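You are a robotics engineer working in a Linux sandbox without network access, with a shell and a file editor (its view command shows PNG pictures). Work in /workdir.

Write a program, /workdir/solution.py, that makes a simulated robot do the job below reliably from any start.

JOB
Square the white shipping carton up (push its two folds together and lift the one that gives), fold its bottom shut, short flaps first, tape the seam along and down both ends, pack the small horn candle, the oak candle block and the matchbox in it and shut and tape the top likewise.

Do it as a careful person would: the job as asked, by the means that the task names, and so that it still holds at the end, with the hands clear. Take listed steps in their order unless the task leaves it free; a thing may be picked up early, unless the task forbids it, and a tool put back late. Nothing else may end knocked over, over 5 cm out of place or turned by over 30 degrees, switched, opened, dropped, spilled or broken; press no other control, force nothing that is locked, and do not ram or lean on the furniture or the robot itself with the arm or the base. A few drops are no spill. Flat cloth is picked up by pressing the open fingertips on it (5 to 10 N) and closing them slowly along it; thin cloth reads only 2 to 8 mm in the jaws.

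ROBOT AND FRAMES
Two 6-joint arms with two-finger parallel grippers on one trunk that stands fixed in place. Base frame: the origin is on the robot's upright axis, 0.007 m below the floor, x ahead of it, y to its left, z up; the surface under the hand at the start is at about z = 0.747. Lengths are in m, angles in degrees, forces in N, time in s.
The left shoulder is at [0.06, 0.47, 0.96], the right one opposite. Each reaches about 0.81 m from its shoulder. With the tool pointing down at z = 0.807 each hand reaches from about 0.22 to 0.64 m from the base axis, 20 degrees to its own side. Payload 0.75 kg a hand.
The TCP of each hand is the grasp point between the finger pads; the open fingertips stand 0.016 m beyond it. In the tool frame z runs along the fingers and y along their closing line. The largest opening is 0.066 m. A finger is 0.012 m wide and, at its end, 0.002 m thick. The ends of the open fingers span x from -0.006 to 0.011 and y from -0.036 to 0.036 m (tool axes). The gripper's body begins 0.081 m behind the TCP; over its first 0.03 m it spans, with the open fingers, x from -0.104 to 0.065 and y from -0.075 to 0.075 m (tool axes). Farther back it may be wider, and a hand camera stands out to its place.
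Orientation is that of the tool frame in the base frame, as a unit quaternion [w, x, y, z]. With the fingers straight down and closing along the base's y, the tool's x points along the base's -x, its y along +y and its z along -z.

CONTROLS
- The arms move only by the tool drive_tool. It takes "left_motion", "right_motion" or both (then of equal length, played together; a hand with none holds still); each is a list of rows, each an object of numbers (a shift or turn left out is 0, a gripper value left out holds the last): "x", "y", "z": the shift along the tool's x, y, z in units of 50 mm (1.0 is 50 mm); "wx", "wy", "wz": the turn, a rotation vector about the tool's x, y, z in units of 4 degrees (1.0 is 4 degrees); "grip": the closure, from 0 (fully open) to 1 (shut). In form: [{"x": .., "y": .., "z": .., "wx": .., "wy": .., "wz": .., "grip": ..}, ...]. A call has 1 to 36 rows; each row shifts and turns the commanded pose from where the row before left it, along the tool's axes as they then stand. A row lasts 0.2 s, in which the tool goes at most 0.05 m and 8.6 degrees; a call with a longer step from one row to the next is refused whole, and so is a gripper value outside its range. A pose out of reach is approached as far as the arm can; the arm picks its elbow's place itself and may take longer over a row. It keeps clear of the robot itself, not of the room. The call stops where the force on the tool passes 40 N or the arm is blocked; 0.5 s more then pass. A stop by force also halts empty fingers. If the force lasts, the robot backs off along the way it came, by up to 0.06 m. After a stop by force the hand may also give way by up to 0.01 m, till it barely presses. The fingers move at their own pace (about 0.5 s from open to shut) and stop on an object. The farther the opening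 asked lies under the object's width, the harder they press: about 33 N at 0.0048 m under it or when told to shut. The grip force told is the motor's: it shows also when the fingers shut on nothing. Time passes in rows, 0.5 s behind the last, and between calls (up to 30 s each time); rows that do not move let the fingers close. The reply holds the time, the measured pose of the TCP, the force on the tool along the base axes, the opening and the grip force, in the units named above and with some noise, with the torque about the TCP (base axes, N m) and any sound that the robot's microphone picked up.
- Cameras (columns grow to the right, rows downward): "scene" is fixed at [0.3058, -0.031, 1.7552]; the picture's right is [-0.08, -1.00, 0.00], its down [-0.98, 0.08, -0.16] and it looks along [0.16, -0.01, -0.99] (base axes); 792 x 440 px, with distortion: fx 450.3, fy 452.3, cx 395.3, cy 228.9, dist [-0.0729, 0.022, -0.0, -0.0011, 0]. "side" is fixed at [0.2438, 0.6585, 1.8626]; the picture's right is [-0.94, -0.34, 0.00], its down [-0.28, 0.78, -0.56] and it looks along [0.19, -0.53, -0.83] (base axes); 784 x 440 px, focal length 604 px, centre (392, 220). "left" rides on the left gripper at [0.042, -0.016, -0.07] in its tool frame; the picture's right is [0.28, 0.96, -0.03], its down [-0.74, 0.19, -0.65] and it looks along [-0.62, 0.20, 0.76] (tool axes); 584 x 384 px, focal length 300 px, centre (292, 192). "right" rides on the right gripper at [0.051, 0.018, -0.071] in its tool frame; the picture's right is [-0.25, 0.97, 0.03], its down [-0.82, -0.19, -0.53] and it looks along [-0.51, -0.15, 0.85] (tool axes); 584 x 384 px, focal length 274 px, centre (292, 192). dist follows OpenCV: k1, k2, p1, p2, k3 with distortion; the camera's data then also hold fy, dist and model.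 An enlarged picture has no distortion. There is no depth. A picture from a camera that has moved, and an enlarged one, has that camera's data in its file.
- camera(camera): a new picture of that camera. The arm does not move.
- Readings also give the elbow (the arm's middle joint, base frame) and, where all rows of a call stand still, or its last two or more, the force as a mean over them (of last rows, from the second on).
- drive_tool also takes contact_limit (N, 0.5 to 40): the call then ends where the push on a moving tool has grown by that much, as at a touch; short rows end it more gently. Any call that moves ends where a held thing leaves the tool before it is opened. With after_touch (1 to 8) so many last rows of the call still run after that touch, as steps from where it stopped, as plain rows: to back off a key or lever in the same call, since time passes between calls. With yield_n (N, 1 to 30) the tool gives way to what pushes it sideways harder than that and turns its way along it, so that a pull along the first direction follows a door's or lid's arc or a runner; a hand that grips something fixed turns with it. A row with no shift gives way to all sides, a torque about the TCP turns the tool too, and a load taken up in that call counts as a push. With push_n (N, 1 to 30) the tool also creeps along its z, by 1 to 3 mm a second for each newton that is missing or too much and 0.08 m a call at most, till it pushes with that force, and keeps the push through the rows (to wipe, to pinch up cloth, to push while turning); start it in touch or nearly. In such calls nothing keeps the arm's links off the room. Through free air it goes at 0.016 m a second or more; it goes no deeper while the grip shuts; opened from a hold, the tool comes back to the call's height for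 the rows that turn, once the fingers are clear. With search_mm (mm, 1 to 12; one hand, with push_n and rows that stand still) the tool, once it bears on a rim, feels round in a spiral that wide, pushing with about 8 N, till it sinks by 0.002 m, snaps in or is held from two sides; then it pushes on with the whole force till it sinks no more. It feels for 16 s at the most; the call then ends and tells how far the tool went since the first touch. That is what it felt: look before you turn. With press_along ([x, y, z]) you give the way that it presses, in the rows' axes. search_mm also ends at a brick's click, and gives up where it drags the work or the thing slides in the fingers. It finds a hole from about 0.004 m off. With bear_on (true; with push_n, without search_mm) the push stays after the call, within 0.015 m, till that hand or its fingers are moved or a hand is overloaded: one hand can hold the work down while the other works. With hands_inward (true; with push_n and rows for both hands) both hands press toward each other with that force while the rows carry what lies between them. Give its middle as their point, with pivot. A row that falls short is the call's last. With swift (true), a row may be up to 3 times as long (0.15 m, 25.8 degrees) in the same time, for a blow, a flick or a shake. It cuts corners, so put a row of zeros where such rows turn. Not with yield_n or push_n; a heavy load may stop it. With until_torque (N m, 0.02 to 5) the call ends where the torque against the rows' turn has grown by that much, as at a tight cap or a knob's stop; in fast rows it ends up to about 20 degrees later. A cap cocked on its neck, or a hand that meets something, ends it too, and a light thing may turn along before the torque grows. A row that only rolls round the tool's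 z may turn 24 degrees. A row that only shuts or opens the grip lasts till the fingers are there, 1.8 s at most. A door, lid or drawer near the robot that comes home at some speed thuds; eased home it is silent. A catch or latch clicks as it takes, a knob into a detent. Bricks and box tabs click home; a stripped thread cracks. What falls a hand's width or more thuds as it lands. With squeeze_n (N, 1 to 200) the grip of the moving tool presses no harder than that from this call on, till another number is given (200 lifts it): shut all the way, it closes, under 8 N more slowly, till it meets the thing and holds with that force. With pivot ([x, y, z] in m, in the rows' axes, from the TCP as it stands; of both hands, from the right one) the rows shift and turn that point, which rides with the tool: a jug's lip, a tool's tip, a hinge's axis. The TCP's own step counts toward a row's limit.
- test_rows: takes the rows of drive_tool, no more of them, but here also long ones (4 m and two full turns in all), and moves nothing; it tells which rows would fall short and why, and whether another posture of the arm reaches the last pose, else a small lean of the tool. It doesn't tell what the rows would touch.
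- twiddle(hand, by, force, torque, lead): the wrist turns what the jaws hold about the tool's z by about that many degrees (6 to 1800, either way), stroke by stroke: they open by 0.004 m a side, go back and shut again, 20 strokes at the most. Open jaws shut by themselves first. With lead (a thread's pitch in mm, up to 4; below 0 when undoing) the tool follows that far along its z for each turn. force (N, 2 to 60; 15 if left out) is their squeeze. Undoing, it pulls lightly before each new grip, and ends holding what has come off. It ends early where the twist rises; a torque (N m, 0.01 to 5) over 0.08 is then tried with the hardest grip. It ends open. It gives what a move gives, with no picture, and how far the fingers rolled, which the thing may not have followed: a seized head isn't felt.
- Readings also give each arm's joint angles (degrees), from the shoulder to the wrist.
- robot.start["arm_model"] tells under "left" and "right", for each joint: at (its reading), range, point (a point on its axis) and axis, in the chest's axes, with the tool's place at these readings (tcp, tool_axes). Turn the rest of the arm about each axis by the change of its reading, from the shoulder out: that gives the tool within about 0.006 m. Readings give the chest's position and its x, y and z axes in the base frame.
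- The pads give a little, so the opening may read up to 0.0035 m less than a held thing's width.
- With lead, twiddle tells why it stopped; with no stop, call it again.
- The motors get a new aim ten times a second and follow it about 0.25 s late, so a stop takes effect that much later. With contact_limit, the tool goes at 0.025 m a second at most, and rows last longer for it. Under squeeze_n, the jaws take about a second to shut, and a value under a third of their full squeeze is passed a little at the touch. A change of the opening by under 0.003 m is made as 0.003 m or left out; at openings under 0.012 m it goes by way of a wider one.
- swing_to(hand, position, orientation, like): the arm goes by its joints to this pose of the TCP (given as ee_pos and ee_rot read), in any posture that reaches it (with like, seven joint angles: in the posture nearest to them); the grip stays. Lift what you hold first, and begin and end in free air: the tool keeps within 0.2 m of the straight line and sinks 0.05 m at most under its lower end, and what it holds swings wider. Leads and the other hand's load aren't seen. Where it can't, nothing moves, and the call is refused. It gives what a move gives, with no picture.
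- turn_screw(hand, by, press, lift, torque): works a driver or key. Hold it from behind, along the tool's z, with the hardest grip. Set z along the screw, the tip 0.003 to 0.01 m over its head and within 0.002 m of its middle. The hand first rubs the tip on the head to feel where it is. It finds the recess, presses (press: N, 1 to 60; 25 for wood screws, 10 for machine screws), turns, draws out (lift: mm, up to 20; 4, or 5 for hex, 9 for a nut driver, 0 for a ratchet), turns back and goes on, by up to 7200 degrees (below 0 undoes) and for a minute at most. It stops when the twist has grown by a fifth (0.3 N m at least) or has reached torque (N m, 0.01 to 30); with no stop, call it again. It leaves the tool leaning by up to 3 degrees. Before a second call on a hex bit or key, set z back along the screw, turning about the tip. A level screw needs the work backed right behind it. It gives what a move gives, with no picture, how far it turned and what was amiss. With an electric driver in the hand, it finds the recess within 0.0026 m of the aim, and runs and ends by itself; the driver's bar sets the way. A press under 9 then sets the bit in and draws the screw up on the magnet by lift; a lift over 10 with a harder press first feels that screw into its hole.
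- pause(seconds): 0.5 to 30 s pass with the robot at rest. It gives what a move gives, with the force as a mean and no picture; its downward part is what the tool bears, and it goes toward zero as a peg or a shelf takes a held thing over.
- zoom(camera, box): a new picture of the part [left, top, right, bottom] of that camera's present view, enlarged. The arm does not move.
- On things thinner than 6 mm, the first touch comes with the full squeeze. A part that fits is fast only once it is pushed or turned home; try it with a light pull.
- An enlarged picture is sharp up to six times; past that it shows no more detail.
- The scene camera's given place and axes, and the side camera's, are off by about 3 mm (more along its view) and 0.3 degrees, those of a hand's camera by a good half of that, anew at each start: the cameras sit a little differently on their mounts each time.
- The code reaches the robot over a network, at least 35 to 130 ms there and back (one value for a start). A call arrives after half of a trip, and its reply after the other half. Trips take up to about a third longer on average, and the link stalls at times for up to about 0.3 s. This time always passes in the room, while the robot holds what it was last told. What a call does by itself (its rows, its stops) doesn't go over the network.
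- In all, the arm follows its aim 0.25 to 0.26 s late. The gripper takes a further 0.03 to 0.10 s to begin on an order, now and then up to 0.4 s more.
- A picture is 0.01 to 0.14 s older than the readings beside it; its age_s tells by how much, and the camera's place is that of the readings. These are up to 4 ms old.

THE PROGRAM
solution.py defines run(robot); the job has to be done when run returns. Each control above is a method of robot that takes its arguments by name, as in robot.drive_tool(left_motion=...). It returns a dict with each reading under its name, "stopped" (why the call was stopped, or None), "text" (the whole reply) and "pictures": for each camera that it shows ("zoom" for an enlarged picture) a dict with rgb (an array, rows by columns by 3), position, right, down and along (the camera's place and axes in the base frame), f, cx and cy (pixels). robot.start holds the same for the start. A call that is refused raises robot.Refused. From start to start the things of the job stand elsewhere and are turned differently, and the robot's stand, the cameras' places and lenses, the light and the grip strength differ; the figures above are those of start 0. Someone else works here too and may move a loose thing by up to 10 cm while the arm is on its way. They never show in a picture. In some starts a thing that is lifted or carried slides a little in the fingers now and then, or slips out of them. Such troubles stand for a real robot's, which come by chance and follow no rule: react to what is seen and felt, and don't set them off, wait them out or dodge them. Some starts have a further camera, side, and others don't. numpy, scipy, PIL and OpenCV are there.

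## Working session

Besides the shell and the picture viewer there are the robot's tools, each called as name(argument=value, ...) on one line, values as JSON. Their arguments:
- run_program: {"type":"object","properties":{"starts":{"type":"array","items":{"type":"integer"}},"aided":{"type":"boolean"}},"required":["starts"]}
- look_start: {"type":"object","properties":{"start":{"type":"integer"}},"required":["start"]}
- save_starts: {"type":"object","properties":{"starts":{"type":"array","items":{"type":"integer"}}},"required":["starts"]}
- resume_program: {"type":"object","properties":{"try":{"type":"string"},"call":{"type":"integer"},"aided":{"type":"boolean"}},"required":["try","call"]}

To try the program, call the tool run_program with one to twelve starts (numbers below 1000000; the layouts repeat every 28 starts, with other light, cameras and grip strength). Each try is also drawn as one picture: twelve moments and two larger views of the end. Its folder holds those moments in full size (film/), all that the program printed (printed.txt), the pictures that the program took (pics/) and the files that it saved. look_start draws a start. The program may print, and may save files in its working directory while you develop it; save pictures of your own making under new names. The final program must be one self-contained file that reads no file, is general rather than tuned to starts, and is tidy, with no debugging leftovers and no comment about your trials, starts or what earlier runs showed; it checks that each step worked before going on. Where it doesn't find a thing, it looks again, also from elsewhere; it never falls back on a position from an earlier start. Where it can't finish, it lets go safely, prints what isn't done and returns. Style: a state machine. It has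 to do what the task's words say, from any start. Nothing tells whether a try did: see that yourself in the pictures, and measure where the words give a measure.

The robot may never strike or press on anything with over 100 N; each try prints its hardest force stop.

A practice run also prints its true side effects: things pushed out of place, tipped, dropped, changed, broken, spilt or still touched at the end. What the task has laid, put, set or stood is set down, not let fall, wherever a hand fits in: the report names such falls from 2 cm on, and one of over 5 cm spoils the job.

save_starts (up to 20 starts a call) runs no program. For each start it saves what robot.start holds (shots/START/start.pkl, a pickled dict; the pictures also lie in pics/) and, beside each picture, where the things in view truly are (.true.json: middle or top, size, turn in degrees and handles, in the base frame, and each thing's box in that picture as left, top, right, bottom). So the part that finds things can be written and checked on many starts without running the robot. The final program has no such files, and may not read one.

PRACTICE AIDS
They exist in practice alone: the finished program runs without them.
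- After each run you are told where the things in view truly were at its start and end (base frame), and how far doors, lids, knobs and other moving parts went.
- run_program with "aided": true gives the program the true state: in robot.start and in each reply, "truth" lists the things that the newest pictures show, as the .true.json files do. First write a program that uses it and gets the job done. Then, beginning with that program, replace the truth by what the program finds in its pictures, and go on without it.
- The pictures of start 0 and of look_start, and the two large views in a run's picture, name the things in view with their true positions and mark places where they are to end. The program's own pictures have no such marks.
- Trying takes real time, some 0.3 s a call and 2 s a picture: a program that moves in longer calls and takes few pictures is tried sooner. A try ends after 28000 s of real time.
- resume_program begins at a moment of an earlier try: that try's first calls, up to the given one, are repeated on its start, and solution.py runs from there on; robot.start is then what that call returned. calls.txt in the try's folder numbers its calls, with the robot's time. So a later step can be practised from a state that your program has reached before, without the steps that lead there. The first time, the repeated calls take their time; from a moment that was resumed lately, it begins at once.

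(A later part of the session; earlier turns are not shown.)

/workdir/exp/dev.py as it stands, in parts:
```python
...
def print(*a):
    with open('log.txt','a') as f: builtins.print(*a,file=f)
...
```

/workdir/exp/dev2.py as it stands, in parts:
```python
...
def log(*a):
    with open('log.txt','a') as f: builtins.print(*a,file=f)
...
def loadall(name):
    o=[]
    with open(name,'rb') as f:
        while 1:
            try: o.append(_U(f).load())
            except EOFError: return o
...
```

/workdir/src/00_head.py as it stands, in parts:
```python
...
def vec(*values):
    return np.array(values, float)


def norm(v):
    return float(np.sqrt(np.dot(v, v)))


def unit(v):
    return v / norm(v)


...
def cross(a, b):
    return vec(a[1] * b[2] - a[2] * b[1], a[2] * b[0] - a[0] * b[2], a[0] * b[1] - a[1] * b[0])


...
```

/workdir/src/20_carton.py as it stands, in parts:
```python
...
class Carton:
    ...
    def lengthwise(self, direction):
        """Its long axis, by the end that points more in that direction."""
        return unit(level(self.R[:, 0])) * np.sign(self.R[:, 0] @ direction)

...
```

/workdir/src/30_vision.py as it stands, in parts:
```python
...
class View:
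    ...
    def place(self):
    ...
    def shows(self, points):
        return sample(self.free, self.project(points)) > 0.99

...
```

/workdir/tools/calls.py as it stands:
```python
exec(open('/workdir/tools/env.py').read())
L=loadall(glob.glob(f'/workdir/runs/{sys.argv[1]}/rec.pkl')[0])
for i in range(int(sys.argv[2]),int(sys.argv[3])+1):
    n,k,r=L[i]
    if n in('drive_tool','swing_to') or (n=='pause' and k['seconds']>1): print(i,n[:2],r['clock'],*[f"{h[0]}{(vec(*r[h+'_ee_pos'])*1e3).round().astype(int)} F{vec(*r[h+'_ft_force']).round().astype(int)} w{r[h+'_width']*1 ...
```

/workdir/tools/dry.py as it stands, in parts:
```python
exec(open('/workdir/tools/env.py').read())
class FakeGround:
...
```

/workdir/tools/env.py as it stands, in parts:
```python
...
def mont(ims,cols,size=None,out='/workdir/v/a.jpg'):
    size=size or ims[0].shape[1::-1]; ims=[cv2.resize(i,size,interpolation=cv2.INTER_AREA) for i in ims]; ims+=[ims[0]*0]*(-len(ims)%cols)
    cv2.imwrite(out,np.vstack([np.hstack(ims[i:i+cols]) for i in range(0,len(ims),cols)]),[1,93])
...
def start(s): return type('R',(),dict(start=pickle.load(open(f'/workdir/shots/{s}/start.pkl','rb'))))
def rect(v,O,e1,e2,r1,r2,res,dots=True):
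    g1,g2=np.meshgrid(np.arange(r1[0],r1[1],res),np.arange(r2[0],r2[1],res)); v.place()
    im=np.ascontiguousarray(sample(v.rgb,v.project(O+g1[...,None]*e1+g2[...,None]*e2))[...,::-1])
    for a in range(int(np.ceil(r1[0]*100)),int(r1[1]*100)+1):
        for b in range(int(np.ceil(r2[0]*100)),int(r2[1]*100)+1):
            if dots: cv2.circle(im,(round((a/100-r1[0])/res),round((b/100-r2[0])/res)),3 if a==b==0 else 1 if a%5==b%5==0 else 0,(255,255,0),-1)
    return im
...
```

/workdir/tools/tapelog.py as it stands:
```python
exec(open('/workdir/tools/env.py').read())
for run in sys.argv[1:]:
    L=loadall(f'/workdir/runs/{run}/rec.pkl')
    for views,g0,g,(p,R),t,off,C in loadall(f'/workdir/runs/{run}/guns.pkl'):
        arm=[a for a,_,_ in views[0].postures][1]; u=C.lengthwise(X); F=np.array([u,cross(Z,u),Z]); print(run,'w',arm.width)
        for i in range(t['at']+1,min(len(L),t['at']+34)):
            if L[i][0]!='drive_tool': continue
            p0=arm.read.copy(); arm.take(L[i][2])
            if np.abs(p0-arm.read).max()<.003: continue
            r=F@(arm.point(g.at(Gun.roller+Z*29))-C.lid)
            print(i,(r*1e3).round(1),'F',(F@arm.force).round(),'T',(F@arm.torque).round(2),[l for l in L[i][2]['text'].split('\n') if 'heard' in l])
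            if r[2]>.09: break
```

run_program(starts=[114,115,120,121,117], aided=true)

```text
start 114: the program ran to its end; ended at 272 s after 167 calls; force stops 3, the hardest at 40 N; side effects: none; picture: runs/051_start114/film.png
truly, at the start (base frame, m): white shipping carton middle [0.461, 0.027, 0.739], turned -88.0 degrees; small horn candle middle [0.392, 0.221, 0.75], turned 119.0 degrees; white shipping carton inside top [0.417, 0.026, 0.815], turned -88.0 degrees; oak candle block middle [0.59, 0.253, 0.756], turned 78.0 degrees; matchbox middle [0.576, 0.166, 0.747], turned 165.0 degrees; white shipping carton back bottom flap middle [0.377, -0.126, 0.748], turned to 0.0 degrees (shut 90.0, open 0.0); folded blue t-shirt middle [0.436, 0.414, 0.768], turned -83.0 degrees; white shipping carton front bottom flap middle [0.372, 0.024, 0.739], turned to 0.0 degrees (shut 90.0, open 0.0); white shipping carton left bottom flap middle [0.375, 0.059, 0.745], turned to 0.0 degrees (shut 90.0, open 0.0); white shipping carton back wall middle [0.466, -0.123, 0.748], turned to 178.0 degrees (shut 90.0, open 0.0); folded blue t-shirt middle [0.446, 0.419, 0.747], turned -86.0 degrees; white shipping carton left wall middle [0.46, 0.062, 0.745], turned to 2.0 degrees (shut 90.0, open 0.0); white shipping carton back top flap middle [0.554, -0.12, 0.748], turned to 0.0 degrees (shut 90.0, open 0.0); white shipping carton front top flap middle [0.55, 0.03, 0.739], turned to 0.0 degrees (shut 90.0, open 0.0); white shipping carton left top flap middle [0.545, 0.065, 0.745], turned to 0.0 degrees (shut 90.0, open 0.0); white shipping carton right top flap middle [0.552, -0.155, 0.741], turned to -0.0 degrees (shut 90.0, open 0.0)
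truly, at the end (base frame, m): white shipping carton middle [0.461, 0.027, 0.739], turned -88.0 degrees; small horn candle middle [0.456, 0.637, 0.75], turned 87.0 degrees; white shipping carton inside top [0.417, 0.025, 0.815], turned -88.0 degrees; oak candle block middle [0.59, 0.253, 0.756], turned 78.0 degrees; matchbox middle [0.625, 0.64, 0.747], turned -180.0 degrees; white shipping carton left bottom flap middle [0.375, 0.059, 0.745], turned to 0.0 degrees (shut 90.0, open 0.0); white shipping carton back bottom flap middle [0.377, -0.126, 0.748], turned to 0.0 degrees (shut 90.0, open 0.0); white shipping carton front bottom flap middle [0.372, 0.024, 0.739], turned to 0.0 degrees (shut 90.0, open 0.0); white shipping carton right bottom flap middle [0.382, -0.161, 0.741], turned to -0.0 degrees (shut 90.0, open 0.0); white shipping carton left wall middle [0.46, 0.062, 0.745], turned to 2.0 degrees (shut 90.0, open 0.0); white shipping carton back wall middle [0.465, -0.123, 0.748], turned to 178.0 degrees (shut 90.0, open 0.0); white shipping carton right wall middle [0.467, -0.158, 0.741], turned to 2.0 degrees (shut 90.0, open 0.0); white shipping carton left top flap middle [0.545, 0.064, 0.745], turned to 0.0 degrees (shut 90.0, open 0.0); white shipping carton back top flap middle [0.554, -0.121, 0.748], turned to 0.0 degrees (shut 90.0, open 0.0); white shipping carton front top flap middle [0.55, 0.029, 0.739], turned to 0.0 degrees (shut 90.0, open 0.0); white shipping carton right top flap middle [0.551, -0.156, 0.741], turned to -0.0 degrees (shut 90.0, open 0.0)
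truly, parts that move: white shipping carton back bottom flap turns from 90 (shut) to 0 (open) degrees: 0 at the start, 0 to 0 on the way, 0 at the end; white shipping carton front bottom flap turns from 90 (shut) to 0 (open) degrees: 0 at the start, 0 to 0 on the way, 0 at the end; white shipping carton left bottom flap turns from 90 (shut) to 0 (open) degrees: 0 at the start, 0 to 0 on the way, 0 at the end; white shipping carton back wall turns from 90 (shut) to 0 (open) degrees: 178 at the start, 178 to 178 on the way, 178 at the end; white shipping carton left wall turns from 90 (shut) to 0 (open) degrees: 2 at the start, 2 to 2 on the way, 2 at the end; white shipping carton back top flap turns from 90 (shut) to 0 (open) degrees: 0 at the start, 0 to 0 on the way, 0 at the end; white shipping carton front top flap turns from 90 (shut) to 0 (open) degrees: 0 at the start, 0 to 0 on the way, 0 at the end; white shipping carton left top flap turns from 90 (shut) to 0 (open) degrees: 0 at the start, 0 to 0 on the way, 0 at the end

start 115: the program ran to its end; ended at 343 s after 193 calls; force stops 0; side effects: none; picture: runs/051_start115/film.png
truly, at the start (base frame, m): white shipping carton middle [0.401, -0.091, 0.747], turned -67.0 degrees; small horn candle middle [0.372, 0.076, 0.759], turned 115.0 degrees; white shipping carton inside top [0.36, -0.109, 0.824], turned -67.0 degrees; oak candle block middle [0.522, 0.054, 0.764], turned -68.0 degrees; matchbox middle [0.597, -0.052, 0.757], turned 46.0 degrees; white shipping carton left wall middle [0.388, -0.059, 0.754], turned to 2.0 degrees (shut 90.0, open 0.0); white shipping carton left top flap middle [0.466, -0.026, 0.754], turned to 0.0 degrees (shut 90.0, open 0.0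); white shipping carton left bottom flap middle [0.309, -0.092, 0.754], turned to 0.0 degrees (shut 90.0, open 0.0); folded blue t-shirt middle [0.405, 0.274, 0.777], turned -85.0 degrees; white shipping carton front top flap middle [0.483, -0.057, 0.747], turned to 0.0 degrees (shut 90.0, open 0.0); white shipping carton back bottom flap middle [0.377, -0.264, 0.757], turned to 0.0 degrees (shut 90.0, open 0.0); folded blue t-shirt middle [0.414, 0.279, 0.756], turned -88.0 degrees; white shipping carton front bottom flap middle [0.319, -0.126, 0.747], turned to 0.0 degrees (shut 90.0, open 0.0); white shipping carton back wall middle [0.459, -0.23, 0.757], turned to 178.0 degrees (shut 90.0, open 0.0); white shipping carton back top flap middle [0.541, -0.196, 0.757], turned to 0.0 degrees (shut 90.0, open 0.0); blue t-shirt middle [0.682, 0.283, 0.777], its own corners (two of the hem, then the upper outer ends) [[0.76, 0.293, 0.747], [0.689, 0.28, 0.747], [0.626, 0.378, 0.747], [0.741, 0.21, 0.747]], the middle of its top edge [0.597, 0.3, 0.751], 20% lying open
truly, at the end (base frame, m): white shipping carton middle [0.405, -0.095, 0.747], turned -68.0 degrees; small horn candle middle [0.459, 0.574, 0.759], turned 88.0 degrees; white shipping carton inside top [0.363, -0.112, 0.824], turned -68.0 degrees; oak candle block middle [0.493, 0.682, 0.764], turned -89.0 degrees; matchbox middle [0.624, 0.535, 0.757], turned 0.0 degrees; white shipping carton left wall middle [0.388, -0.053, 0.787], turned to 28.9 degrees (shut 90.0, open 0.0); white shipping carton back bottom flap middle [0.372, -0.25, 0.824], turned to 0.0 degrees (shut 90.0, open 0.0); white shipping carton left bottom flap middle [0.309, -0.085, 0.787], turned to 0.0 degrees (shut 90.0, open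 0.0); white shipping carton left top flap middle [0.466, -0.021, 0.787], turned to 0.0 degrees (shut 90.0, open 0.0); white shipping carton back wall middle [0.454, -0.216, 0.824], turned to 151.1 degrees (shut 90.0, open 0.0); white shipping carton right bottom flap middle [0.393, -0.29, 0.784], turned to -0.0 degrees (shut 90.0, open 0.0); white shipping carton front bottom flap middle [0.322, -0.128, 0.748], turned to 0.4 degrees (shut 90.0, open 0.0); white shipping carton front top flap middle [0.487, -0.061, 0.747], turned to 0.0 degrees (shut 90.0, open 0.0); white shipping carton back top flap middle [0.536, -0.183, 0.824], turned to 0.0 degrees (shut 90.0, open 0.0); folded blue t-shirt middle [0.405, 0.274, 0.777], turned -85.0 degrees; white shipping carton right top flap middle [0.55, -0.226, 0.784], turned to -0.0 degrees (shut 90.0, open 0.0)
truly, parts that move: white shipping carton left wall turns from 90 (shut) to 0 (open) degrees: 2 at the start, 2 to 73.1 on the way, 28.9 at the end; white shipping carton left top flap turns from 90 (shut) to 0 (open) degrees: 0 at the start, 0 to 0 on the way, 0 at the end; white shipping carton left bottom flap turns from 90 (shut) to 0 (open) degrees: 0 at the start, 0 to 0 on the way, 0 at the end; white shipping carton front top flap turns from 90 (shut) to 0 (open) degrees: 0 at the start, 0 to 0 on the way, 0 at the end; white shipping carton back bottom flap turns from 90 (shut) to 0 (open) degrees: 0 at the start, 0 to 0 on the way, 0 at the end; white shipping carton front bottom flap turns from 90 (shut) to 0 (open) degrees: 0 at the start, 0 to 0.4 on the way, 0.4 at the end; white shipping carton back wall turns from 90 (shut) to 0 (open) degrees: 178 at the start, 106.9 to 178 on the way, 151.1 at the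 end; white shipping carton back top flap turns from 90 (shut) to 0 (open) degrees: 0 at the start, 0 to 0 on the way, 0 at the end

start 120: the program ran to its end; ended at 257 s after 170 calls; force stops 0; side effects: none; picture: runs/051_start120/film.png
truly, at the start (base frame, m): white shipping carton middle [0.45, -0.018, 0.737], turned -100.0 degrees; small horn candle middle [0.33, 0.202, 0.748], turned 118.0 degrees; white shipping carton inside top [0.406, -0.01, 0.814], turned -100.0 degrees; oak candle block middle [0.478, 0.188, 0.753], turned -82.0 degrees; matchbox middle [0.685, 0.206, 0.746], turned 58.0 degrees; white shipping carton left bottom flap middle [0.373, 0.031, 0.743], turned to 0.0 degrees (shut 90.0, open 0.0); folded blue t-shirt middle [0.4, 0.404, 0.766], turned -88.0 degrees; white shipping carton left wall middle [0.456, 0.016, 0.743], turned to 2.0 degrees (shut 90.0, open 0.0); white shipping carton front bottom flap middle [0.363, -0.002, 0.737], turned to 0.0 degrees (shut 90.0, open 0.0); folded blue t-shirt middle [0.41, 0.408, 0.745], turned -90.0 degrees; white shipping carton back bottom flap middle [0.336, -0.15, 0.746], turned to 0.0 degrees (shut 90.0, open 0.0); white shipping carton left top flap middle [0.54, 0.002, 0.743], turned to 0.0 degrees (shut 90.0, open 0.0); white shipping carton back wall middle [0.424, -0.166, 0.746], turned to 178.0 degrees (shut 90.0, open 0.0); white shipping carton front top flap middle [0.538, -0.034, 0.737], turned to 0.0 degrees (shut 90.0, open 0.0); white shipping carton back top flap middle [0.511, -0.181, 0.746], turned to 0.0 degrees (shut 90.0, open 0.0); blue t-shirt middle [0.677, 0.4, 0.767], its own corners (two of the hem, then the upper outer ends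) [[0.756, 0.406, 0.737], [0.684, 0.396, 0.736], [0.626, 0.497, 0.736], [0.733, 0.324, 0.736]], the middle of its top edge [0.593, 0.421, 0.74], 20% lying open
truly, at the end (base frame, m): white shipping carton middle [0.45, -0.018, 0.737], turned -100.0 degrees; small horn candle middle [0.459, 0.636, 0.748], turned 88.0 degrees; white shipping carton inside top [0.406, -0.01, 0.814], turned -100.0 degrees; oak candle block middle [0.644, 0.614, 0.753], turned -91.0 degrees; matchbox middle [0.745, 0.202, 0.746], turned 30.0 degrees; white shipping carton back bottom flap middle [0.336, -0.15, 0.746], turned to 0.0 degrees (shut 90.0, open 0.0); white shipping carton left bottom flap middle [0.373, 0.031, 0.743], turned to 0.0 degrees (shut 90.0, open 0.0); white shipping carton front bottom flap middle [0.363, -0.002, 0.737], turned to 0.0 degrees (shut 90.0, open 0.0); white shipping carton back wall middle [0.424, -0.166, 0.746], turned to 178.0 degrees (shut 90.0, open 0.0); white shipping carton left wall middle [0.456, 0.016, 0.743], turned to 2.0 degrees (shut 90.0, open 0.0); white shipping carton back top flap middle [0.511, -0.181, 0.746], turned to 0.0 degrees (shut 90.0, open 0.0); white shipping carton left top flap middle [0.54, 0.002, 0.743], turned to 0.0 degrees (shut 90.0, open 0.0); white shipping carton front top flap middle [0.538, -0.034, 0.737], turned to 0.0 degrees (shut 90.0, open 0.0); red tape gun middle [0.442, -0.39, 0.764], turned 54.0 degrees
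truly, parts that move: white shipping carton left bottom flap turns from 90 (shut) to 0 (open) degrees: 0 at the start, 0 to 0 on the way, 0 at the end; white shipping carton left wall turns from 90 (shut) to 0 (open) degrees: 2 at the start, 2 to 2 on the way, 2 at the end; white shipping carton front bottom flap turns from 90 (shut) to 0 (open) degrees: 0 at the start, 0 to 0 on the way, 0 at the end; white shipping carton back bottom flap turns from 90 (shut) to 0 (open) degrees: 0 at the start, 0 to 0 on the way, 0 at the end; white shipping carton left top flap turns from 90 (shut) to 0 (open) degrees: 0 at the start, 0 to 0 on the way, 0 at the end; white shipping carton back wall turns from 90 (shut) to 0 (open) degrees: 178 at the start, 178 to 178 on the way, 178 at the end; white shipping carton front top flap turns from 90 (shut) to 0 (open) degrees: 0 at the start, 0 to 0 on the way, 0 at the end; white shipping carton back top flap turns from 90 (shut) to 0 (open) degrees: 0 at the start, 0 to 0 on the way, 0 at the end

start 121: the program ran to its end; ended at 960 s after 595 calls; force stops 0; side effects: order stand was dropped, not set down; oak candle block was let fall 11 cm into its place; picture: runs/051_start121/film.png
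truly, at the start (base frame, m): white shipping carton middle [0.458, -0.079, 0.733], turned -102.0 degrees; small horn candle middle [0.353, 0.104, 0.745], turned 84.0 degrees; white shipping carton inside top [0.414, -0.07, 0.81], turned -102.0 degrees; oak candle block middle [0.477, 0.131, 0.751], turned -123.0 degrees; matchbox middle [0.627, 0.124, 0.743], turned 179.0 degrees; white shipping carton back bottom flap middle [0.34, -0.207, 0.743], turned to 0.0 degrees (shut 90.0, open 0.0); white shipping carton front bottom flap middle [0.371, -0.061, 0.733], turned to 0.0 degrees (shut 90.0, open 0.0); white shipping carton left bottom flap middle [0.382, -0.027, 0.74], turned to 0.0 degrees (shut 90.0, open 0.0); white shipping carton right bottom flap middle [0.336, -0.242, 0.736], turned to -0.0 degrees (shut 90.0, open 0.0); white shipping carton back wall middle [0.427, -0.226, 0.743], turned to 178.0 degrees (shut 90.0, open 0.0); white shipping carton left wall middle [0.465, -0.045, 0.74], turned to 2.0 degrees (shut 90.0, open 0.0); white shipping carton back top flap middle [0.514, -0.244, 0.743], turned to 0.0 degrees (shut 90.0, open 0.0); white shipping carton front top flap middle [0.544, -0.097, 0.733], turned to 0.0 degrees (shut 90.0, open 0.0); white shipping carton left top flap middle [0.548, -0.062, 0.74], turned to 0.0 degrees (shut 90.0, open 0.0); folded blue t-shirt middle [0.437, 0.318, 0.763], turned -93.0 degrees; folded blue t-shirt middle [0.447, 0.321, 0.742], turned -95.0 degrees
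truly, at the end (base frame, m): white shipping carton middle [0.46, -0.036, 0.784], turned -90.0 degrees; small horn candle middle [0.364, -0.015, 0.75], turned -1.0 degrees; white shipping carton inside top [0.383, -0.037, 0.739], turned -90.0 degrees; oak candle block middle [0.501, 0.548, 0.76], turned -139.0 degrees; matchbox middle [0.646, 0.537, 0.743], turned -169.0 degrees; white shipping carton back top flap middle [0.293, -0.043, 0.871], turned to -20.2 degrees (shut 90.0, open 0.0); white shipping carton right top flap middle [0.384, -0.164, 0.867], turned to -19.4 degrees (shut 90.0, open 0.0); white shipping carton right wall middle [0.383, -0.152, 0.784], turned to 87.4 degrees (shut 90.0, open 0.0); white shipping carton back wall middle [0.306, -0.043, 0.784], turned to 92.6 degrees (shut 90.0, open 0.0); white shipping carton front top flap middle [0.473, -0.036, 0.871], turned to -20.1 degrees (shut 90.0, open 0.0); white shipping carton right bottom flap middle [0.381, -0.114, 0.737], turned to 89.9 degrees (shut 90.0, open 0.0); folded blue t-shirt middle [0.437, 0.318, 0.763], turned -93.0 degrees; folded blue t-shirt middle [0.447, 0.321, 0.742], turned -95.0 degrees; white shipping carton back bottom flap middle [0.344, -0.043, 0.734], turned to 90.2 degrees (shut 90.0, open 0.0); white shipping carton left top flap middle [0.382, 0.086, 0.866], turned to -22.2 degrees (shut 90.0, open 0.0); blue t-shirt middle [0.712, 0.288, 0.763], its own corners (two of the hem, then the upper outer ends) [[0.792, 0.287, 0.733], [0.719, 0.284, 0.733], [0.67, 0.39, 0.733], [0.762, 0.208, 0.733]], the middle of its top edge [0.631, 0.317, 0.737], 20% lying open
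truly, parts that move: white shipping carton back bottom flap turns from 90 (shut) to 0 (open) degrees: 0 at the start, -7 to 90.3 on the way, 90.2 at the end; white shipping carton front bottom flap turns from 90 (shut) to 0 (open) degrees: 0 at the start, 0 to 90.3 on the way, 90.2 at the end; white shipping carton left bottom flap turns from 90 (shut) to 0 (open) degrees: 0 at the start, -0.6 to 148.5 on the way, 89.9 at the end; white shipping carton right bottom flap turns from 90 (shut) to 0 (open) degrees: -0 at the start, -0.6 to 148.5 on the way, 89.9 at the end; white shipping carton back wall turns from 90 (shut) to 0 (open) degrees: 178 at the start, 45 to 178 on the way, 92.6 at the end; white shipping carton left wall turns from 90 (shut) to 0 (open) degrees: 2 at the start, 2 to 135 on the way, 87.4 at the end; white shipping carton back top flap turns from 90 (shut) to 0 (open) degrees: 0 at the start, -40.2 to 2 on the way, -20.2 at the end; white shipping carton front top flap turns from 90 (shut) to 0 (open) degrees: 0 at the start, -39.7 to 4.2 on the way, -20.1 at the end

start 117: the program ran to its end; ended at 1106 s after 625 calls; force stops 0; side effects: tee pile was pushed out of place; picture: runs/051_start117/film.png
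truly, at the start (base frame, m): white shipping carton middle [0.432, -0.222, 0.74], turned -107.0 degrees; small horn candle middle [0.349, 0.006, 0.752], turned 110.0 degrees; white shipping carton inside top [0.389, -0.209, 0.817], turned -107.0 degrees; oak candle block middle [0.508, -0.013, 0.757], turned 51.0 degrees; matchbox middle [0.592, -0.078, 0.75], turned 90.0 degrees; white shipping carton back wall middle [0.387, -0.365, 0.749], turned to 178.0 degrees (shut 90.0, open 0.0); white shipping carton back top flap middle [0.471, -0.392, 0.749], turned to 0.0 degrees (shut 90.0, open 0.0); white shipping carton back bottom flap middle [0.302, -0.338, 0.749], turned to 0.0 degrees (shut 90.0, open 0.0); white shipping carton right bottom flap middle [0.295, -0.373, 0.743], turned to -0.0 degrees (shut 90.0, open 0.0); white shipping carton front top flap middle [0.517, -0.249, 0.74], turned to 0.0 degrees (shut 90.0, open 0.0); white shipping carton left wall middle [0.442, -0.189, 0.746], turned to 2.0 degrees (shut 90.0, open 0.0); white shipping carton front bottom flap middle [0.347, -0.195, 0.74], turned to 0.0 degrees (shut 90.0, open 0.0); white shipping carton left top flap middle [0.523, -0.214, 0.746], turned to 0.0 degrees (shut 90.0, open 0.0); white shipping carton left bottom flap middle [0.361, -0.163, 0.746], turned to 0.0 degrees (shut 90.0, open 0.0); red tape gun middle [0.42, -0.58, 0.767], turned -36.0 degrees; carton leaflet middle [0.726, -0.339, 0.871], turned -98.0 degrees
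truly, at the end (base frame, m): white shipping carton middle [0.447, -0.019, 0.791], turned -41.0 degrees; small horn candle middle [0.362, -0.077, 0.757], turned 53.0 degrees; white shipping carton inside top [0.397, -0.077, 0.746], turned -41.0 degrees; oak candle block middle [0.409, -0.045, 0.763], turned -41.0 degrees; matchbox middle [0.471, -0.084, 0.757], turned -37.0 degrees; red tape gun middle [0.422, -0.591, 0.767], turned -49.0 degrees; white shipping carton right top flap middle [0.454, -0.129, 0.837], turned to 90.1 degrees (shut 90.0, open 0.0); folded blue t-shirt middle [0.515, 0.196, 0.769], turned -71.0 degrees; white shipping carton back top flap middle [0.376, -0.11, 0.841], turned to 90.3 degrees (shut 90.0, open 0.0); white shipping carton right wall middle [0.484, -0.152, 0.791], turned to 87.4 degrees (shut 90.0, open 0.0); white shipping carton back wall middle [0.351, -0.139, 0.791], turned to 92.6 degrees (shut 90.0, open 0.0); folded blue t-shirt middle [0.505, 0.198, 0.748], turned -83.0 degrees; carton leaflet middle [0.726, -0.339, 0.871], turned -98.0 degrees; white shipping carton front top flap middle [0.422, -0.048, 0.841], turned to 90.3 degrees (shut 90.0, open 0.0); white shipping carton back bottom flap middle [0.376, -0.11, 0.74], turned to 90.0 degrees (shut 90.0, open 0.0); white shipping carton left top flap middle [0.345, -0.03, 0.837], turned to 90.2 degrees (shut 90.0, open 0.0)
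truly, parts that move: white shipping carton back wall turns from 90 (shut) to 0 (open) degrees: 178 at the start, 45 to 178 on the way, 92.6 at the end; white shipping carton back top flap turns from 90 (shut) to 0 (open) degrees: 0 at the start, -43.8 to 90.3 on the way, 90.3 at the end; white shipping carton back bottom flap turns from 90 (shut) to 0 (open) degrees: 0 at the start, -6.9 to 90.3 on the way, 90 at the end; white shipping carton right bottom flap turns from 90 (shut) to 0 (open) degrees: -0 at the start, -0.6 to 148.1 on the way, 89.7 at the end; white shipping carton front top flap turns from 90 (shut) to 0 (open) degrees: 0 at the start, -36.5 to 90.3 on the way, 90.3 at the end; white shipping carton left wall turns from 90 (shut) to 0 (open) degrees: 2 at the start, 2 to 135 on the way, 87.4 at the end; white shipping carton front bottom flap turns from 90 (shut) to 0 (open) degrees: 0 at the start, -1.1 to 90.3 on the way, 90 at the end; white shipping carton left top flap turns from 90 (shut) to 0 (open) degrees: 0 at the start, -41.6 to 147.7 on the way, 90.2 at the end
```

```bash
cd /workdir; cat > tools/lg.sh <<'EOF'
#!/bin/bash
# lg.sh RUN [start..]: the notable lines of the logs
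cd /workdir; r=$1; shift; for d in $(if [ $# = 0 ]; then ls -d runs/${r}_start*; else for s in $@; do echo runs/${r}_start$s; done; fi); do echo "== $d"; grep -vE "heard: (rip|snap)|  see |^[0-9]+ t[0-9]+ [a-z_]+$| flat " $d/log.txt | cut -c1-${W:-200}; grep -E "^[0-9]+ t[0-9]+ [a-z_]+$" $d/log.txt | awk '{printf "%s:%s ",$1,$3}'; echo; done
EOF
chmod +x tools/lg.sh; tools/lg.sh 051
```

```text
== runs/051_start114
STOPPED 100 200.4 stopped in row 6 (left hand): the force on the tool passed its limit at 40 N (the readings are from after the stop); the commanded
102 t203 TROUBLE stopped in row 6 (left hand): the force on the tool passed its limit at 40 N (the readings are from after the stop); the commanded pose is now the mea ['descend', 'move', 'play']
STOPPED 126 228.2 stopped in row 5 (left hand): the force on the tool passed its limit at 40 N (the readings are from after the stop); the commanded
128 t230 TROUBLE stopped in row 5 (left hand): the force on the tool passed its limit at 40 N (the readings are from after the stop); the commanded pose is now the mea ['descend', 'move', 'play']
STOPPED 152 255.6 stopped in row 4 (left hand): the force on the tool passed its limit at 40 N (the readings are from after the stop); the commanded
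154 t257 TROUBLE stopped in row 4 (left hand): the force on the tool passed its limit at 40 N (the readings are from after the stop); the commanded pose is now the mea ['descend', 'move', 'play']
167 t272 END
0:take_stock 64:clear 76:clear 89:clear 89:align 89:open_up 102:recover 115:align 115:open_up 128:recover 141:align 141:open_up 154:recover 167:align 
== runs/051_start115
  ! 137 right hand out of reach, approached as far as the arm can: row 2 (row 2: the arm would meet the robot's body; short by 0.013 m and 0.0 degrees)
139 t274 TROUBLE a pose was out of reach ['descend', 'move', 'play']
  ! 158 right hand out of reach, approached as far as the arm can: row 2 (row 2: the arm would meet the robot's body; short by 0.013 m and 0.0 degrees)
160 t301 TROUBLE a pose was out of reach ['descend', 'move', 'play']
  ! 179 right hand out of reach, approached as far as the arm can: row 2 (row 2: the arm would meet the robot's body; short by 0.012 m and 0.0 degrees)
181 t329 TROUBLE a pose was out of reach ['descend', 'move', 'play']
193 t342 END
0:take_stock 58:clear 69:clear 83:clear 95:clear 107:clear 107:align 107:open_up 130:stand_up 139:recover 151:stand_up 160:recover 172:stand_up 181:recover 
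== runs/051_start117
137 t245   tight 0 [-0.015]
283 t511  gun seen [-1 -1  4] roller [-2 -5  3] [[-3, 1, -2], [-1, -1, -2]]
298 t534   probe w 0.022 21 [[-3, 1, -1], [-1, -2, -2]] d[-1 -1  0] r[0 0 0] c0 f[0 0 0 0]
316 t576   probe w 0.0259 21 [[-4, -9, 4], [-4, 12, -9]] d[-7 13  0] r[0 0 0] c0 f[0 0 0 0]
455 t798   close Block [435 452 743] 0 [4.5 0.4 1.8] y-0.4 k0.994
473 t829   close Matchbox [561 453 743] 1 [ 5.1 -1.1  1.4] y-0.2 k0.988
562 t990   close Gun [ 376 -568  741] -43 [ 3.7 -0.9  0.3] y-1.2 k1.000
575 t1012  gun seen [-3 -1  2] roller [-3 -3  0] [[-3, 1, -2], [0, -1, -2]]
591 t1036   probe w 0.022 21 [[-1, 0, -2], [1, -1, -2]] d[ 0 -1  0] r[0 0 0] c0 f[0 0 0 0]
607 t1068   probe w 0.0248 21 [[-1, -9, 5], [0, 8, -8]] d[-6 10  0] r[ 0  0 -1] c0 f[0 0 0 0]
625 t1106 END
0:take_stock 58:clear 71:clear 82:clear 95:clear 107:clear 107:align 121:align 137:align 137:open_up 158:stand_up 183:square 207:fold_short 226:fold_long 265:tape 332:turn_over 362:flare 388:flare 435:flare 435:pack 452:pack 470:pack 487:pack 494:fold_short 514:fold_long 557:tape 623:finish 
== runs/051_start120
67 t122   close Horn [357 196 736] 28 [-3.6 -2.1  2. ] y0.4 k0.994
100 t188   refind Matchbox [678 162 735] 59 [-0.1  1.1 -0.9] y-0.1 k1.013
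100 t188   tight 0 []
112 t203   refind Matchbox [717 183 734] 46 [-0.7  1.7 -1.2] y-0.3 k1.012
126 t221   refind Matchbox [746 208 735] 31 [-1.1  2.1 -0.4] y0.6 k1.013
126 t221 TROUBLE there is no way to push it to a better place ['park', 'shove']
137 t232 TROUBLE there is no way to push it to a better place ['park', 'shove']
148 t240 TROUBLE there is no way to push it to a better place ['park', 'shove']
159 t248 TROUBLE there is no way to push it to a better place ['park', 'shove']
170 t256 END
0:take_stock 64:clear 76:clear 88:clear 100:clear 112:clear 126:clear 126:recover 137:clear 137:recover 148:clear 148:recover 159:clear 159:recover 
== runs/051_start121
62 t99   close Horn [366  84 733] -5 [-2.5 -2.3  0.9] y0.6 k0.976
245 t429  gun seen [2 0 0] roller [ 2  1 -7] [[-1, 0, -1], [0, 1, -1]]
261 t453   probe w 0.0218 23 [[-2, 1, -1], [0, -1, 0]] d[-1 -1  0] r[0 0 0] c0 f[0 0 0 0]
277 t485   probe w 0.023 23 [[-3, -2, 3], [-2, 7, -5]] d[-1  4  0] r[0 0 2] c0 f[0 0 0 0]
STOPPED 280 500.1 stopped in row 36 (right hand): the held thing left the tool; the commanded pose is now the measured one
282 t502 TROUBLE stopped in row 36 (right hand): the held thing left the tool; the commanded pose is now the measured one ['put_back', 'put', 'reach', 'travel', 'sweep', 'follow', 'play']
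302 t521   refind Gun [ 427 -388  734] -49 [0.5 0.6 1.4] y-0.1 k1.000
317 t551  gun seen [2 1 2] roller [ 2  0 -1] [[-2, 0, -2], [0, -1, -1]]
333 t575   probe w 0.0218 23 [[-1, 0, -1], [1, -2, -1]] d[-1 -5  0] r[0 0 0] c0 f[0 0 0 0]
349 t606   probe w 0.0218 23 [[-3, 2, -1], [-1, 0, -1]] d[ 5 -4  0] r[0 0 3] c0 f[0 0 0 0]
473 t802   close Horn [476 558 734] -2 [-3.1 -1.5  1.8] y0.8 k0.992
STOPPED 506 856.2 stopped in row 11 (left hand): the held thing left the tool; the commanded pose is now the measured one
  ! 506 heard: thud
508 t858 TROUBLE stopped in row 11 (left hand): the held thing left the tool; the commanded pose is now the measured one ['reach', 'travel', 'sweep', 'follow', 'play']
537 t890 TROUBLE the candle block is not to be seen ['find', 'find']
566 t926 TROUBLE the candle block is not to be seen ['find', 'find']
595 t960 TROUBLE the candle block is not to be seen ['find', 'find']
595 t960 END
0:take_stock 59:clear 72:clear 85:clear 98:clear 98:align 98:open_up 120:stand_up 146:square 169:fold_short 188:fold_long 226:tape 282:recover 302:tape 365:turn_over 396:flare 422:flare 468:flare 468:pack 490:pack 508:recover 537:recover 566:recover 
```

```bash
cd /workdir && sed -i "s/print(i,(r\*1e3).round(1),/print(i,(r*1e3).round().astype(int),arm.width,/; s/t\['at'\]+34/t['at']+36/; s/if r\[2\]>.09: break/if r[2]>.09 and r[0]<0: break/" tools/tapelog.py && python3 tools/tapelog.py 051_start117 051_start121 | sed "s/heard: //; s/  */ /g" | head -62
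```

```text
051_start117 w 0.022
292 [140 0 -57] 0.022 F [2. 2. 0.] T [-0.13 -0.17 0.02] []
293 [141 -1 -8] 0.0223 F [-13. -12. -5.] T [ 0.17 -0.14 -0.08] ['rip']
294 [99 2 25] 0.022 F [ 7. 14. 1.] T [-0.07 0.12 0.11] []
295 [100 -1 24] 0.022 F [ 5. 15. 0.] T [-0.19 0.18 0.02] []
296 [37 -1 23] 0.022 F [ -0. 1. -10.] T [ 0.19 -0.09 -0.01] ['rip, rip, rip']
302 [52 -2 30] 0.022 F [ 2. 10. 0.] T [-0.08 0.16 0.04] []
304 [54 -4 29] 0.022 F [ 0. -11. -10.] T [ 0.16 0.17 -0.01] []
305 [57 -5 22] 0.022 F [-1. 1. 0.] T [-0.14 0.23 -0.13] []
306 [55 -1 21] 0.022 F [ 0. -10. -9.] T [-0.11 0.15 -0.15] []
307 [55 1 26] 0.022 F [ 1. -10. -9.] T [-0.03 0.3 -0.04] []
308 [-101 0 23] 0.022 F [ 2. -3. -10.] T [0.02 0.3 0.11] ['rip, rip, rip, rip']
309 [-141 0 -5] 0.022 F [ 16. -12. -4.] T [-0.09 0.53 0.06] []
310 [-141 0 -6] 0.022 F [ 1. -3. -2.] T [-0.16 0.28 -0.11] []
311 [-139 0 -11] 0.022 F [-19. 13. -6.] T [ 0.08 0.06 -0.06] ['rip']
312 [-137 0 -59] 0.0248 F [ 14. -12. -1.] T [0.18 0.28 0.18] []
313 [-140 1 -58] 0.0252 F [ 13. -13. -3.] T [0.25 0.25 0.02] []
314 [-139 0 -58] 0.0259 F [ 14. -13. -2.] T [0.14 0.35 0.07] []
317 [-118 0 110] 0.0259 F [-12. 13. 2.] T [ 0.14 0.15 -0.16] ['snap']
051_start117 w 0.022
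583 [138 0 -60] 0.022 F [-13. -11. -0.] T [-0.16 -0.23 -0.09] []
584 [139 1 -57] 0.022 F [ 15. 14. -11.] T [-0.15 -0.13 0.09] []
585 [141 -1 -6] 0.0227 F [-14. -11. -2.] T [ 0.17 -0.19 -0.11] ['rip, snap, rip']
586 [99 1 26] 0.022 F [ 7. 12. -4.] T [-0.04 0.12 0.12] []
587 [102 -2 23] 0.022 F [ 1. 1. -2.] T [0.08 0.11 0.04] []
588 [102 -1 24] 0.022 F [ -6. -11. -7.] T [ 0.06 -0.1 0.01] []
589 [35 1 24] 0.022 F [ 0. 0. -11.] T [ 0.17 -0.11 0.02] ['rip, rip, rip']
595 [52 1 34] 0.022 F [ 3. 12. -2.] T [-0.07 0.18 0.1 ] []
597 [51 -1 31] 0.022 F [ 0. -12. -7.] T [0.12 0.17 0.02] []
598 [57 0 25] 0.022 F [-1. -0. -3.] T [0.11 0.2 0.05] []
599 [56 -4 21] 0.022 F [-0. -9. -6.] T [ 0.01 0.13 -0.03] []
600 [54 1 25] 0.022 F [ 2. -6. -7.] T [-0.16 0.16 -0.1 ] []
601 [-102 3 25] 0.022 F [ -0. 1. -11.] T [ 0.11 0.18 -0.01] ['rip, rip, rip, rip']
602 [-142 4 -8] 0.022 F [ 11. -11. -2.] T [-0.02 0.54 0.01] []
603 [-139 1 -6] 0.022 F [-13. 13. -10.] T [0.13 0.3 0.18] []
604 [-140 1 -6] 0.022 F [-13. 12. -9.] T [ 0.19 0.24 -0.05] []
605 [-141 -1 -47] 0.0248 F [ 10. -10. -1.] T [0.15 0.31 0.19] ['rip']
608 [-118 1 112] 0.0248 F [-10. 12. -2.] T [ 0.19 0.13 -0.11] ['snap']
051_start121 w 0.0218
254 [139 1 -59] 0.0218 F [-3. -3. -1.] T [-0.11 -0.28 -0.05] []
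255 [141 -1 -8] 0.0224 F [-15. -13. -6.] T [ 0.22 -0.14 -0.06] ['rip']
256 [98 1 24] 0.0221 F [ 7. 14. -1.] T [-0.13 0.13 0.12] []
257 [101 -2 22] 0.0221 F [ 2. 7. -5.] T [0.21 0.03 0. ] []
258 [102 -1 23] 0.0221 F [-0. 2. -8.] T [-0.17 0.03 -0.02] []
259 [38 1 26] 0.0218 F [ 1. 1. -9.] T [ 0.18 -0.06 0.02] ['rip, rip']
265 [51 1 33] 0.0218 F [ 2. 10. -1.] T [-0.13 0.19 0.11] []
267 [53 2 33] 0.0218 F [ -0. -11. -10.] T [ 0.2 0.13 -0.02] []
268 [58 1 25] 0.0218 F [0. 1. 1.] T [-0.22 0.25 -0.04] []
269 [57 0 23] 0.0218 F [-2. 11. -1.] T [-0.11 0.16 -0.1 ] []
270 [53 0 26] 0.0218 F [-1. 12. -1.] T [-0.12 0.16 -0.1 ] []
271 [-103 -2 22] 0.0218 F [ 1. -3. -9.] T [0.16 0.17 0.04] ['rip, rip, rip, rip']
272 [-141 -3 -9] 0.0218 F [ 15. -12. -3.] T [-0.08 0.62 0.06] []
273 [-140 0 -6] 0.0218 F [ 10. -10. -2.] T [-0.22 0.33 -0.01] []
275 [-137 2 -59] 0.023 F [ 14. -12. -1.] T [0.17 0.33 0.21] ['rip']
278 [-115 1 107] 0.023 F [-2. 2. -9.] T [0.23 0.21 0.05] ['snap']
051_start121 w 0.0218
325 [138 0 -60] 0.0218 F [-3. -0. -1.] T [-0.13 -0.2 0.06] []
326 [139 1 -56] 0.0218 F [-10. -9. -6.] T [-0.04 -0.37 -0.1 ] []
327 [137 -1 -60] 0.0218 F [17. 16. -8.] T [-0.07 -0.06 0.07] []
328 [141 -2 -9] 0.0227 F [-15. -14. -6.] T [ 0.23 -0.2 -0.12] ['rip']
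329 [99 -1 25] 0.0221 F [ 7. 14. -0.] T [-0.09 0.13 0.11] []
330 [101 -1 23] 0.0221 F [ 8. 14. -1.] T [-0.12 0.13 0.14] []
```

```bash
cd /workdir && cat > tools/tapeview.py <<'EOF'
exec(open('/workdir/tools/env.py').read())
def faces(views,C):
    u=C.lengthwise(X); a=cross(Z,u); out=[]
    for O,e1,n,r in ((C.lid-u*.114,Z,-u,(-.1,0)),(C.lid+Z*.002,u,Z,(-.114,.114)),(C.lid+u*.114,-Z,u,(0,.1))):
        m=O+e1*np.mean(r); sc=lambda v:unit(v.place()-m)@n*v.shows(m[None,None])[0,0]
        v=max(views,key=sc); im=rect(v,O,e1,a,r,(-.05,.05),.0007,False)
        cv2.putText(im,f'{sc(v):.2f}',(2,12),0,.4,(255,0,0)); out.append(im)
    return np.hstack(out)
ims=[]
for run in sys.argv[1:]:
    S=loadall(f'/workdir/runs/{run}/sights.pkl')
    for i,(st,k,views,g,T,f,tb) in enumerate(S):
        if k=='see' and (T or f).folds[f.upper].min()>80:
            vs=views+(S[i+1][2] if i+1<len(S) and S[i+1][1]=='glance' else []); ims.append(faces(vs,T or f)); cv2.putText(ims[-1],run+' '+st,(200,12),0,.4,(255,0,0))
mont(ims,2)
EOF
python3 tools/tapeview.py 051_start117 051_start121
```

```text
(no output)
```

View /workdir/v/a.jpg

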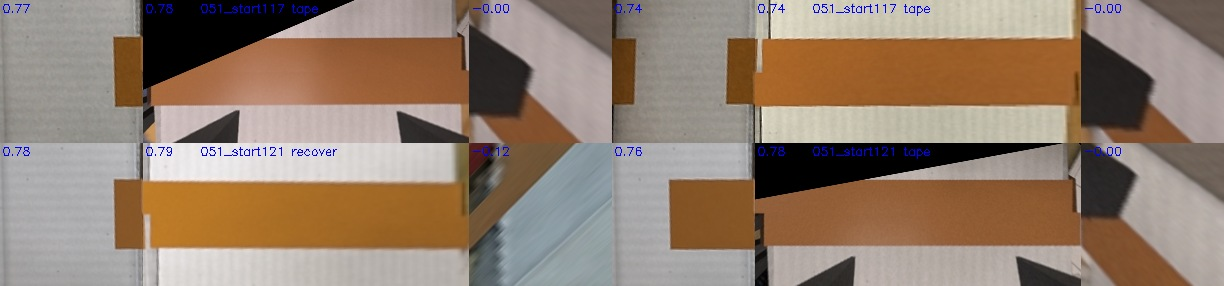

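View /workdir/runs/051_start117/film.png

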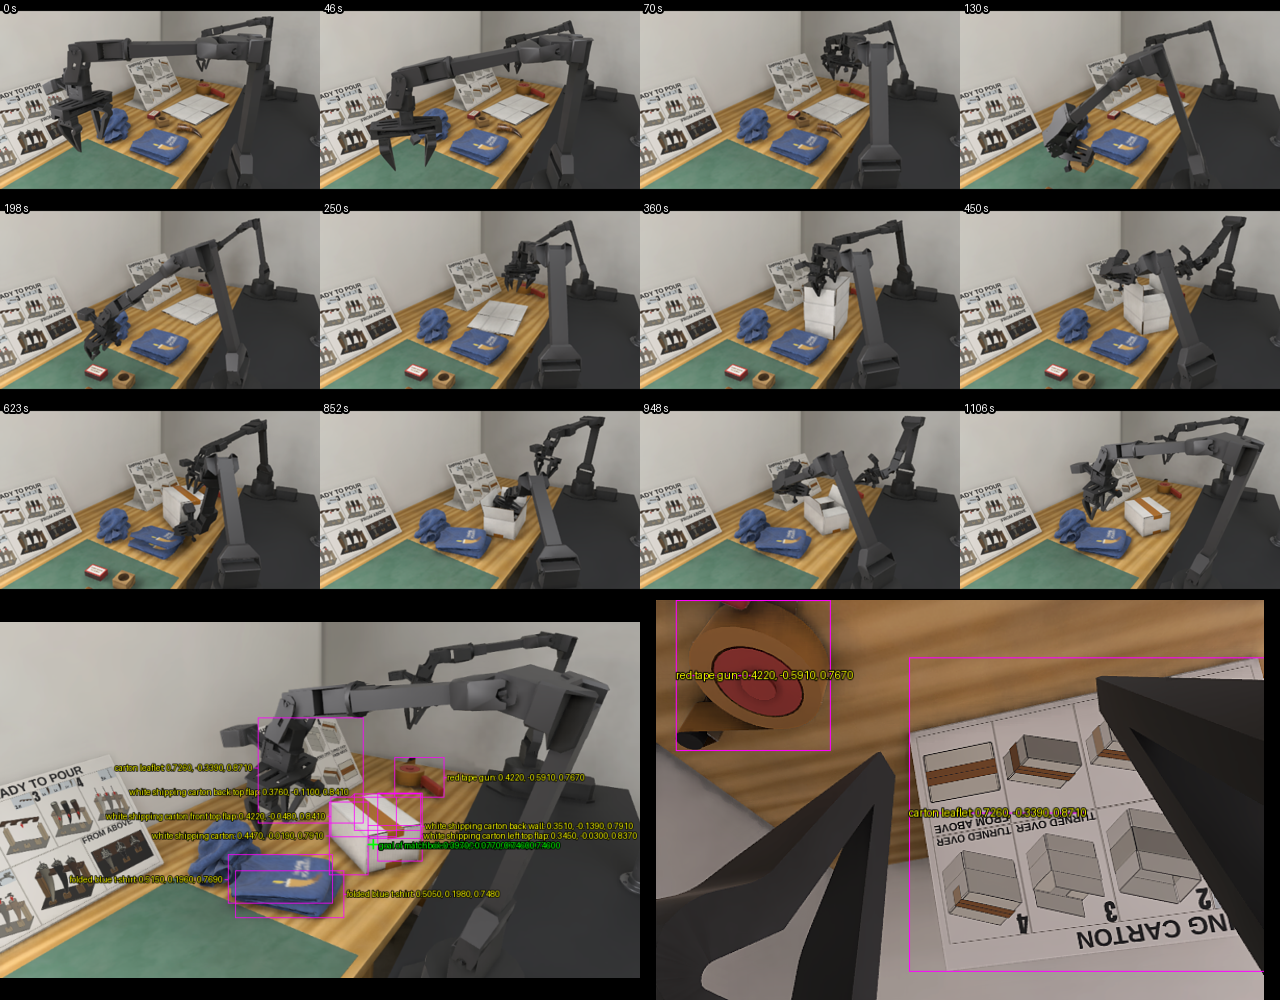

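```bash
cd /workdir && cat > tools/track.py <<'EOF'
exec(open('/workdir/tools/env.py').read())
L=loadall(f'/workdir/runs/{sys.argv[1]}/rec.pkl'); last=None; lo,hi=(int(a) for a in (sys.argv[3:5] or (0,9999)))
for i,(n,k,r) in enumerate(L):
    T=sorted([t for t in r.get('truth') or [] if sys.argv[2] in t['name']],key=lambda t:t['centre'][2])
    if T and lo<=i<=hi:
        t=T[0]; c=vec(*t['centre'])
        if last is None or norm((c-last)[:2])>.004: print(seen if last is not None else '','->',i,r['clock'] if 'clock' in r else '',c,t.get('yaw'),t.get('tilt')); last=c
        seen=i
EOF
python3 tools/track.py 051_start117 'folded blue'; python3 tools/calls.py 051_start117 333 356 left; python3 tools/calls.py 051_start114 90 101; python3 tools/calls.py 051_start115 131 138 right; python3 tools/calls.py 051_start121 491 507 left
```

```text
 -> 15 16.7 [0.424 0.188 0.769] -95.0 0
20 -> 35 50.3 [0.434 0.191 0.748] -97.0 0
40 -> 41 57.1 [0.424 0.188 0.769] -95.0 0
43 -> 56 72.9 [0.434 0.191 0.748] -97.0 0
115 -> 116 214.6 [0.424 0.188 0.769] -95.0 0
117 -> 118  [0.434 0.191 0.748] -97.0 0
137 -> 138 249.6 [0.424 0.188 0.769] -95.0 0
138 -> 139 251.8 [0.434 0.191 0.748] -97.0 0
151 -> 153 298.8 [0.424 0.188 0.769] -95.0 0
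155 -> 156  [0.434 0.191 0.748] -97.0 0
156 -> 157  [0.424 0.188 0.769] -95.0 0
157 -> 158  [0.434 0.191 0.748] -97.0 0
171 -> 184 335.9 [0.424 0.188 0.769] -95.0 0
215 -> 216 379.0 [0.434 0.191 0.748] -97.0 0
216 -> 221 411.6 [0.424 0.188 0.769] -95.0 0
226 -> 227 417.1 [0.434 0.191 0.748] -97.0 0
239 -> 246 444.4 [0.424 0.188 0.769] -95.0 0
332 -> 333 611.9 [0.434 0.191 0.748] -97.0 0
343 -> 344 622.5 [0.461 0.165 0.754] -97.0 9
348 -> 351 644.5 [0.451 0.158 0.769] -93.0 0
362 -> 363 662.4 [0.46  0.166 0.748] -97.0 0
365 -> 366 670.8 [0.451 0.158 0.769] -94.0 0
378 -> 379 687.6 [0.46  0.166 0.748] -97.0 0
382 -> 383 695.8 [0.451 0.158 0.769] -94.0 0
388 -> 390 703.5 [0.46  0.166 0.748] -97.0 0
391 -> 403 723.2 [0.505 0.198 0.748] -83.0 0
404 -> 405 727.4 [0.515 0.196 0.769] -71.0 0
405 -> 424 746.5 [0.505 0.198 0.748] -83.0 0
504 -> 515 909.0 [0.515 0.196 0.769] -71.0 0
515 -> 516 911.9 [0.505 0.198 0.748] -83.0 0
517 -> 530 931.2 [0.515 0.196 0.769] -71.0 0
530 -> 531 932.4 [0.505 0.198 0.748] -83.0 0
531 -> 532 935.6 [0.515 0.196 0.769] -71.0 0
532 -> 539 944.0 [0.505 0.198 0.748] -83.0 0
545 -> 546 950.7 [0.515 0.196 0.769] -71.0 0
624 -> 625 1105.7 [0.505 0.198 0.748] -83.0 0
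333 dr 611.9 l[314 114 882] F[ 1 -1  4] w23.8 
334 sw 613.2 l[328  81 851] F[4 0 2] w23.8 
335 dr 614.6 l[357 102 834] F[3 0 3] w23.8 
336 dr 616.4 l[357 102 833] F[3 0 3] w23.8 
342 dr 619.4 l[366  98 780] F[-4  5  8] w23.8 
343 dr 620.1 l[366  96 777] F[-5  6  8] w23.8 
344 dr 622.5 l[395  66 769] F[-15  14  18] w23.8 
345 dr 623.7 l[404  72 769] F[-9 12 16] w2.9 
346 dr 625.9 l[404  69 769] F[-3  6 12] w2.5 
347 dr 628.5 l[404  69 770] F[-3  6 11] w2.5 
348 dr 630.1 l[398  71 807] F[  5  -5 -10] w2.5 
349 dr 637.9 l[ 353 -112  969] F[  3 -17  -5] w2.9 
350 dr 639.3 l[364 -84 988] F[  3 -15  -6] w2.5 
351 dr 644.5 l[310 -69 894] F[ 2 -8 -3] w2.9 
352 dr 645.7 l[309 -68 893] F[  2 -12  -3] w19.4 
353 dr 647.9 l[280 -62 990] F[ 0  1 -4] w19.4 
354 dr 650.9 l[ 272 -151 1106] F[  4 -12  -5] w65.9 
355 sw 652.0 l[ 252 -147 1106] F[ 4 -9 -4] w65.9 
356 dr 656.0 l[ 295   66 1020] F[ 5 -8  1] w65.9 
90 dr 189.7 l[614 649 850] F[ 4  2 -4] w62.2 r[ 455 -250  832] F[-8 -4  2] w50.0 
91 dr 194.2 l[450 165 835] F[2 0 5] w50.2 r[ 456 -249  832] F[-7 -4  2] w50.0 
97 dr 197.2 l[451 162 763] F[-9  6  7] w49.8 r[ 450 -243  758] F[-4 -1  6] w49.6 
98 dr 198.0 l[452 161 762] F[-8  8 14] w50.7 r[ 452 -244  756] F[-6  0  6] w49.8 
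99 dr 198.8 l[452 161 762] F[-6  7 12] w50.8 r[ 454 -247  756] F[ 2  4 -3] w50.0 
100 dr 200.4 l[457 159 763] F[ 6 -3  0] w50.2 r[ 458 -242  754] F[3 3 0] w50.0 stopped in row 6 (left hand): the force on the too
101 sw 201.8 l[458 159 763] F[-10   7   7] w53.4 r[ 458 -242  754] F[2 2 0] w50.0 
131 dr 265.7 r[ 312 -235 1034] F[7 4 3] w65.5 
132 dr 269.7 r[ 294 -190  876] F[1 1 4] w47.6 
137 dr 272.5 r[ 292 -189  864] F[0 0 4] w47.6 
138 sw 273.3 r[ 292 -189  864] F[1 0 5] w47.6 
491 dr 839.2 l[467 689 846] F[2 0 3] w65.6 
494 dr 841.5 l[490 691 801] F[-6 -4  4] w65.6 
495 dr 842.2 l[490 690 799] F[1 1 4] w65.6 
496 dr 843.0 l[487 689 797] F[ 6  3 -2] w65.6 
497 dr 844.3 l[502 691 762] F[-6 -3  5] w65.6 
498 dr 845.7 l[504 691 761] F[-5 -4  4] w57.0 
499 dr 847.8 l[505 689 848] F[ 0  1 -5] w57.0 
500 dr 848.6 l[505 690 848] F[-1  0 -7] w57.0 
505 dr 852.6 l[505 690 848] F[-2  2 -7] w57.0 
506 dr 856.2 l[585 488 907] F[1 0 0] w20.8 stopped in row 11 (left hand): the held thing left
507 sw 857.0 l[586 488 907] F[-11  -2   0] w0.0 
```

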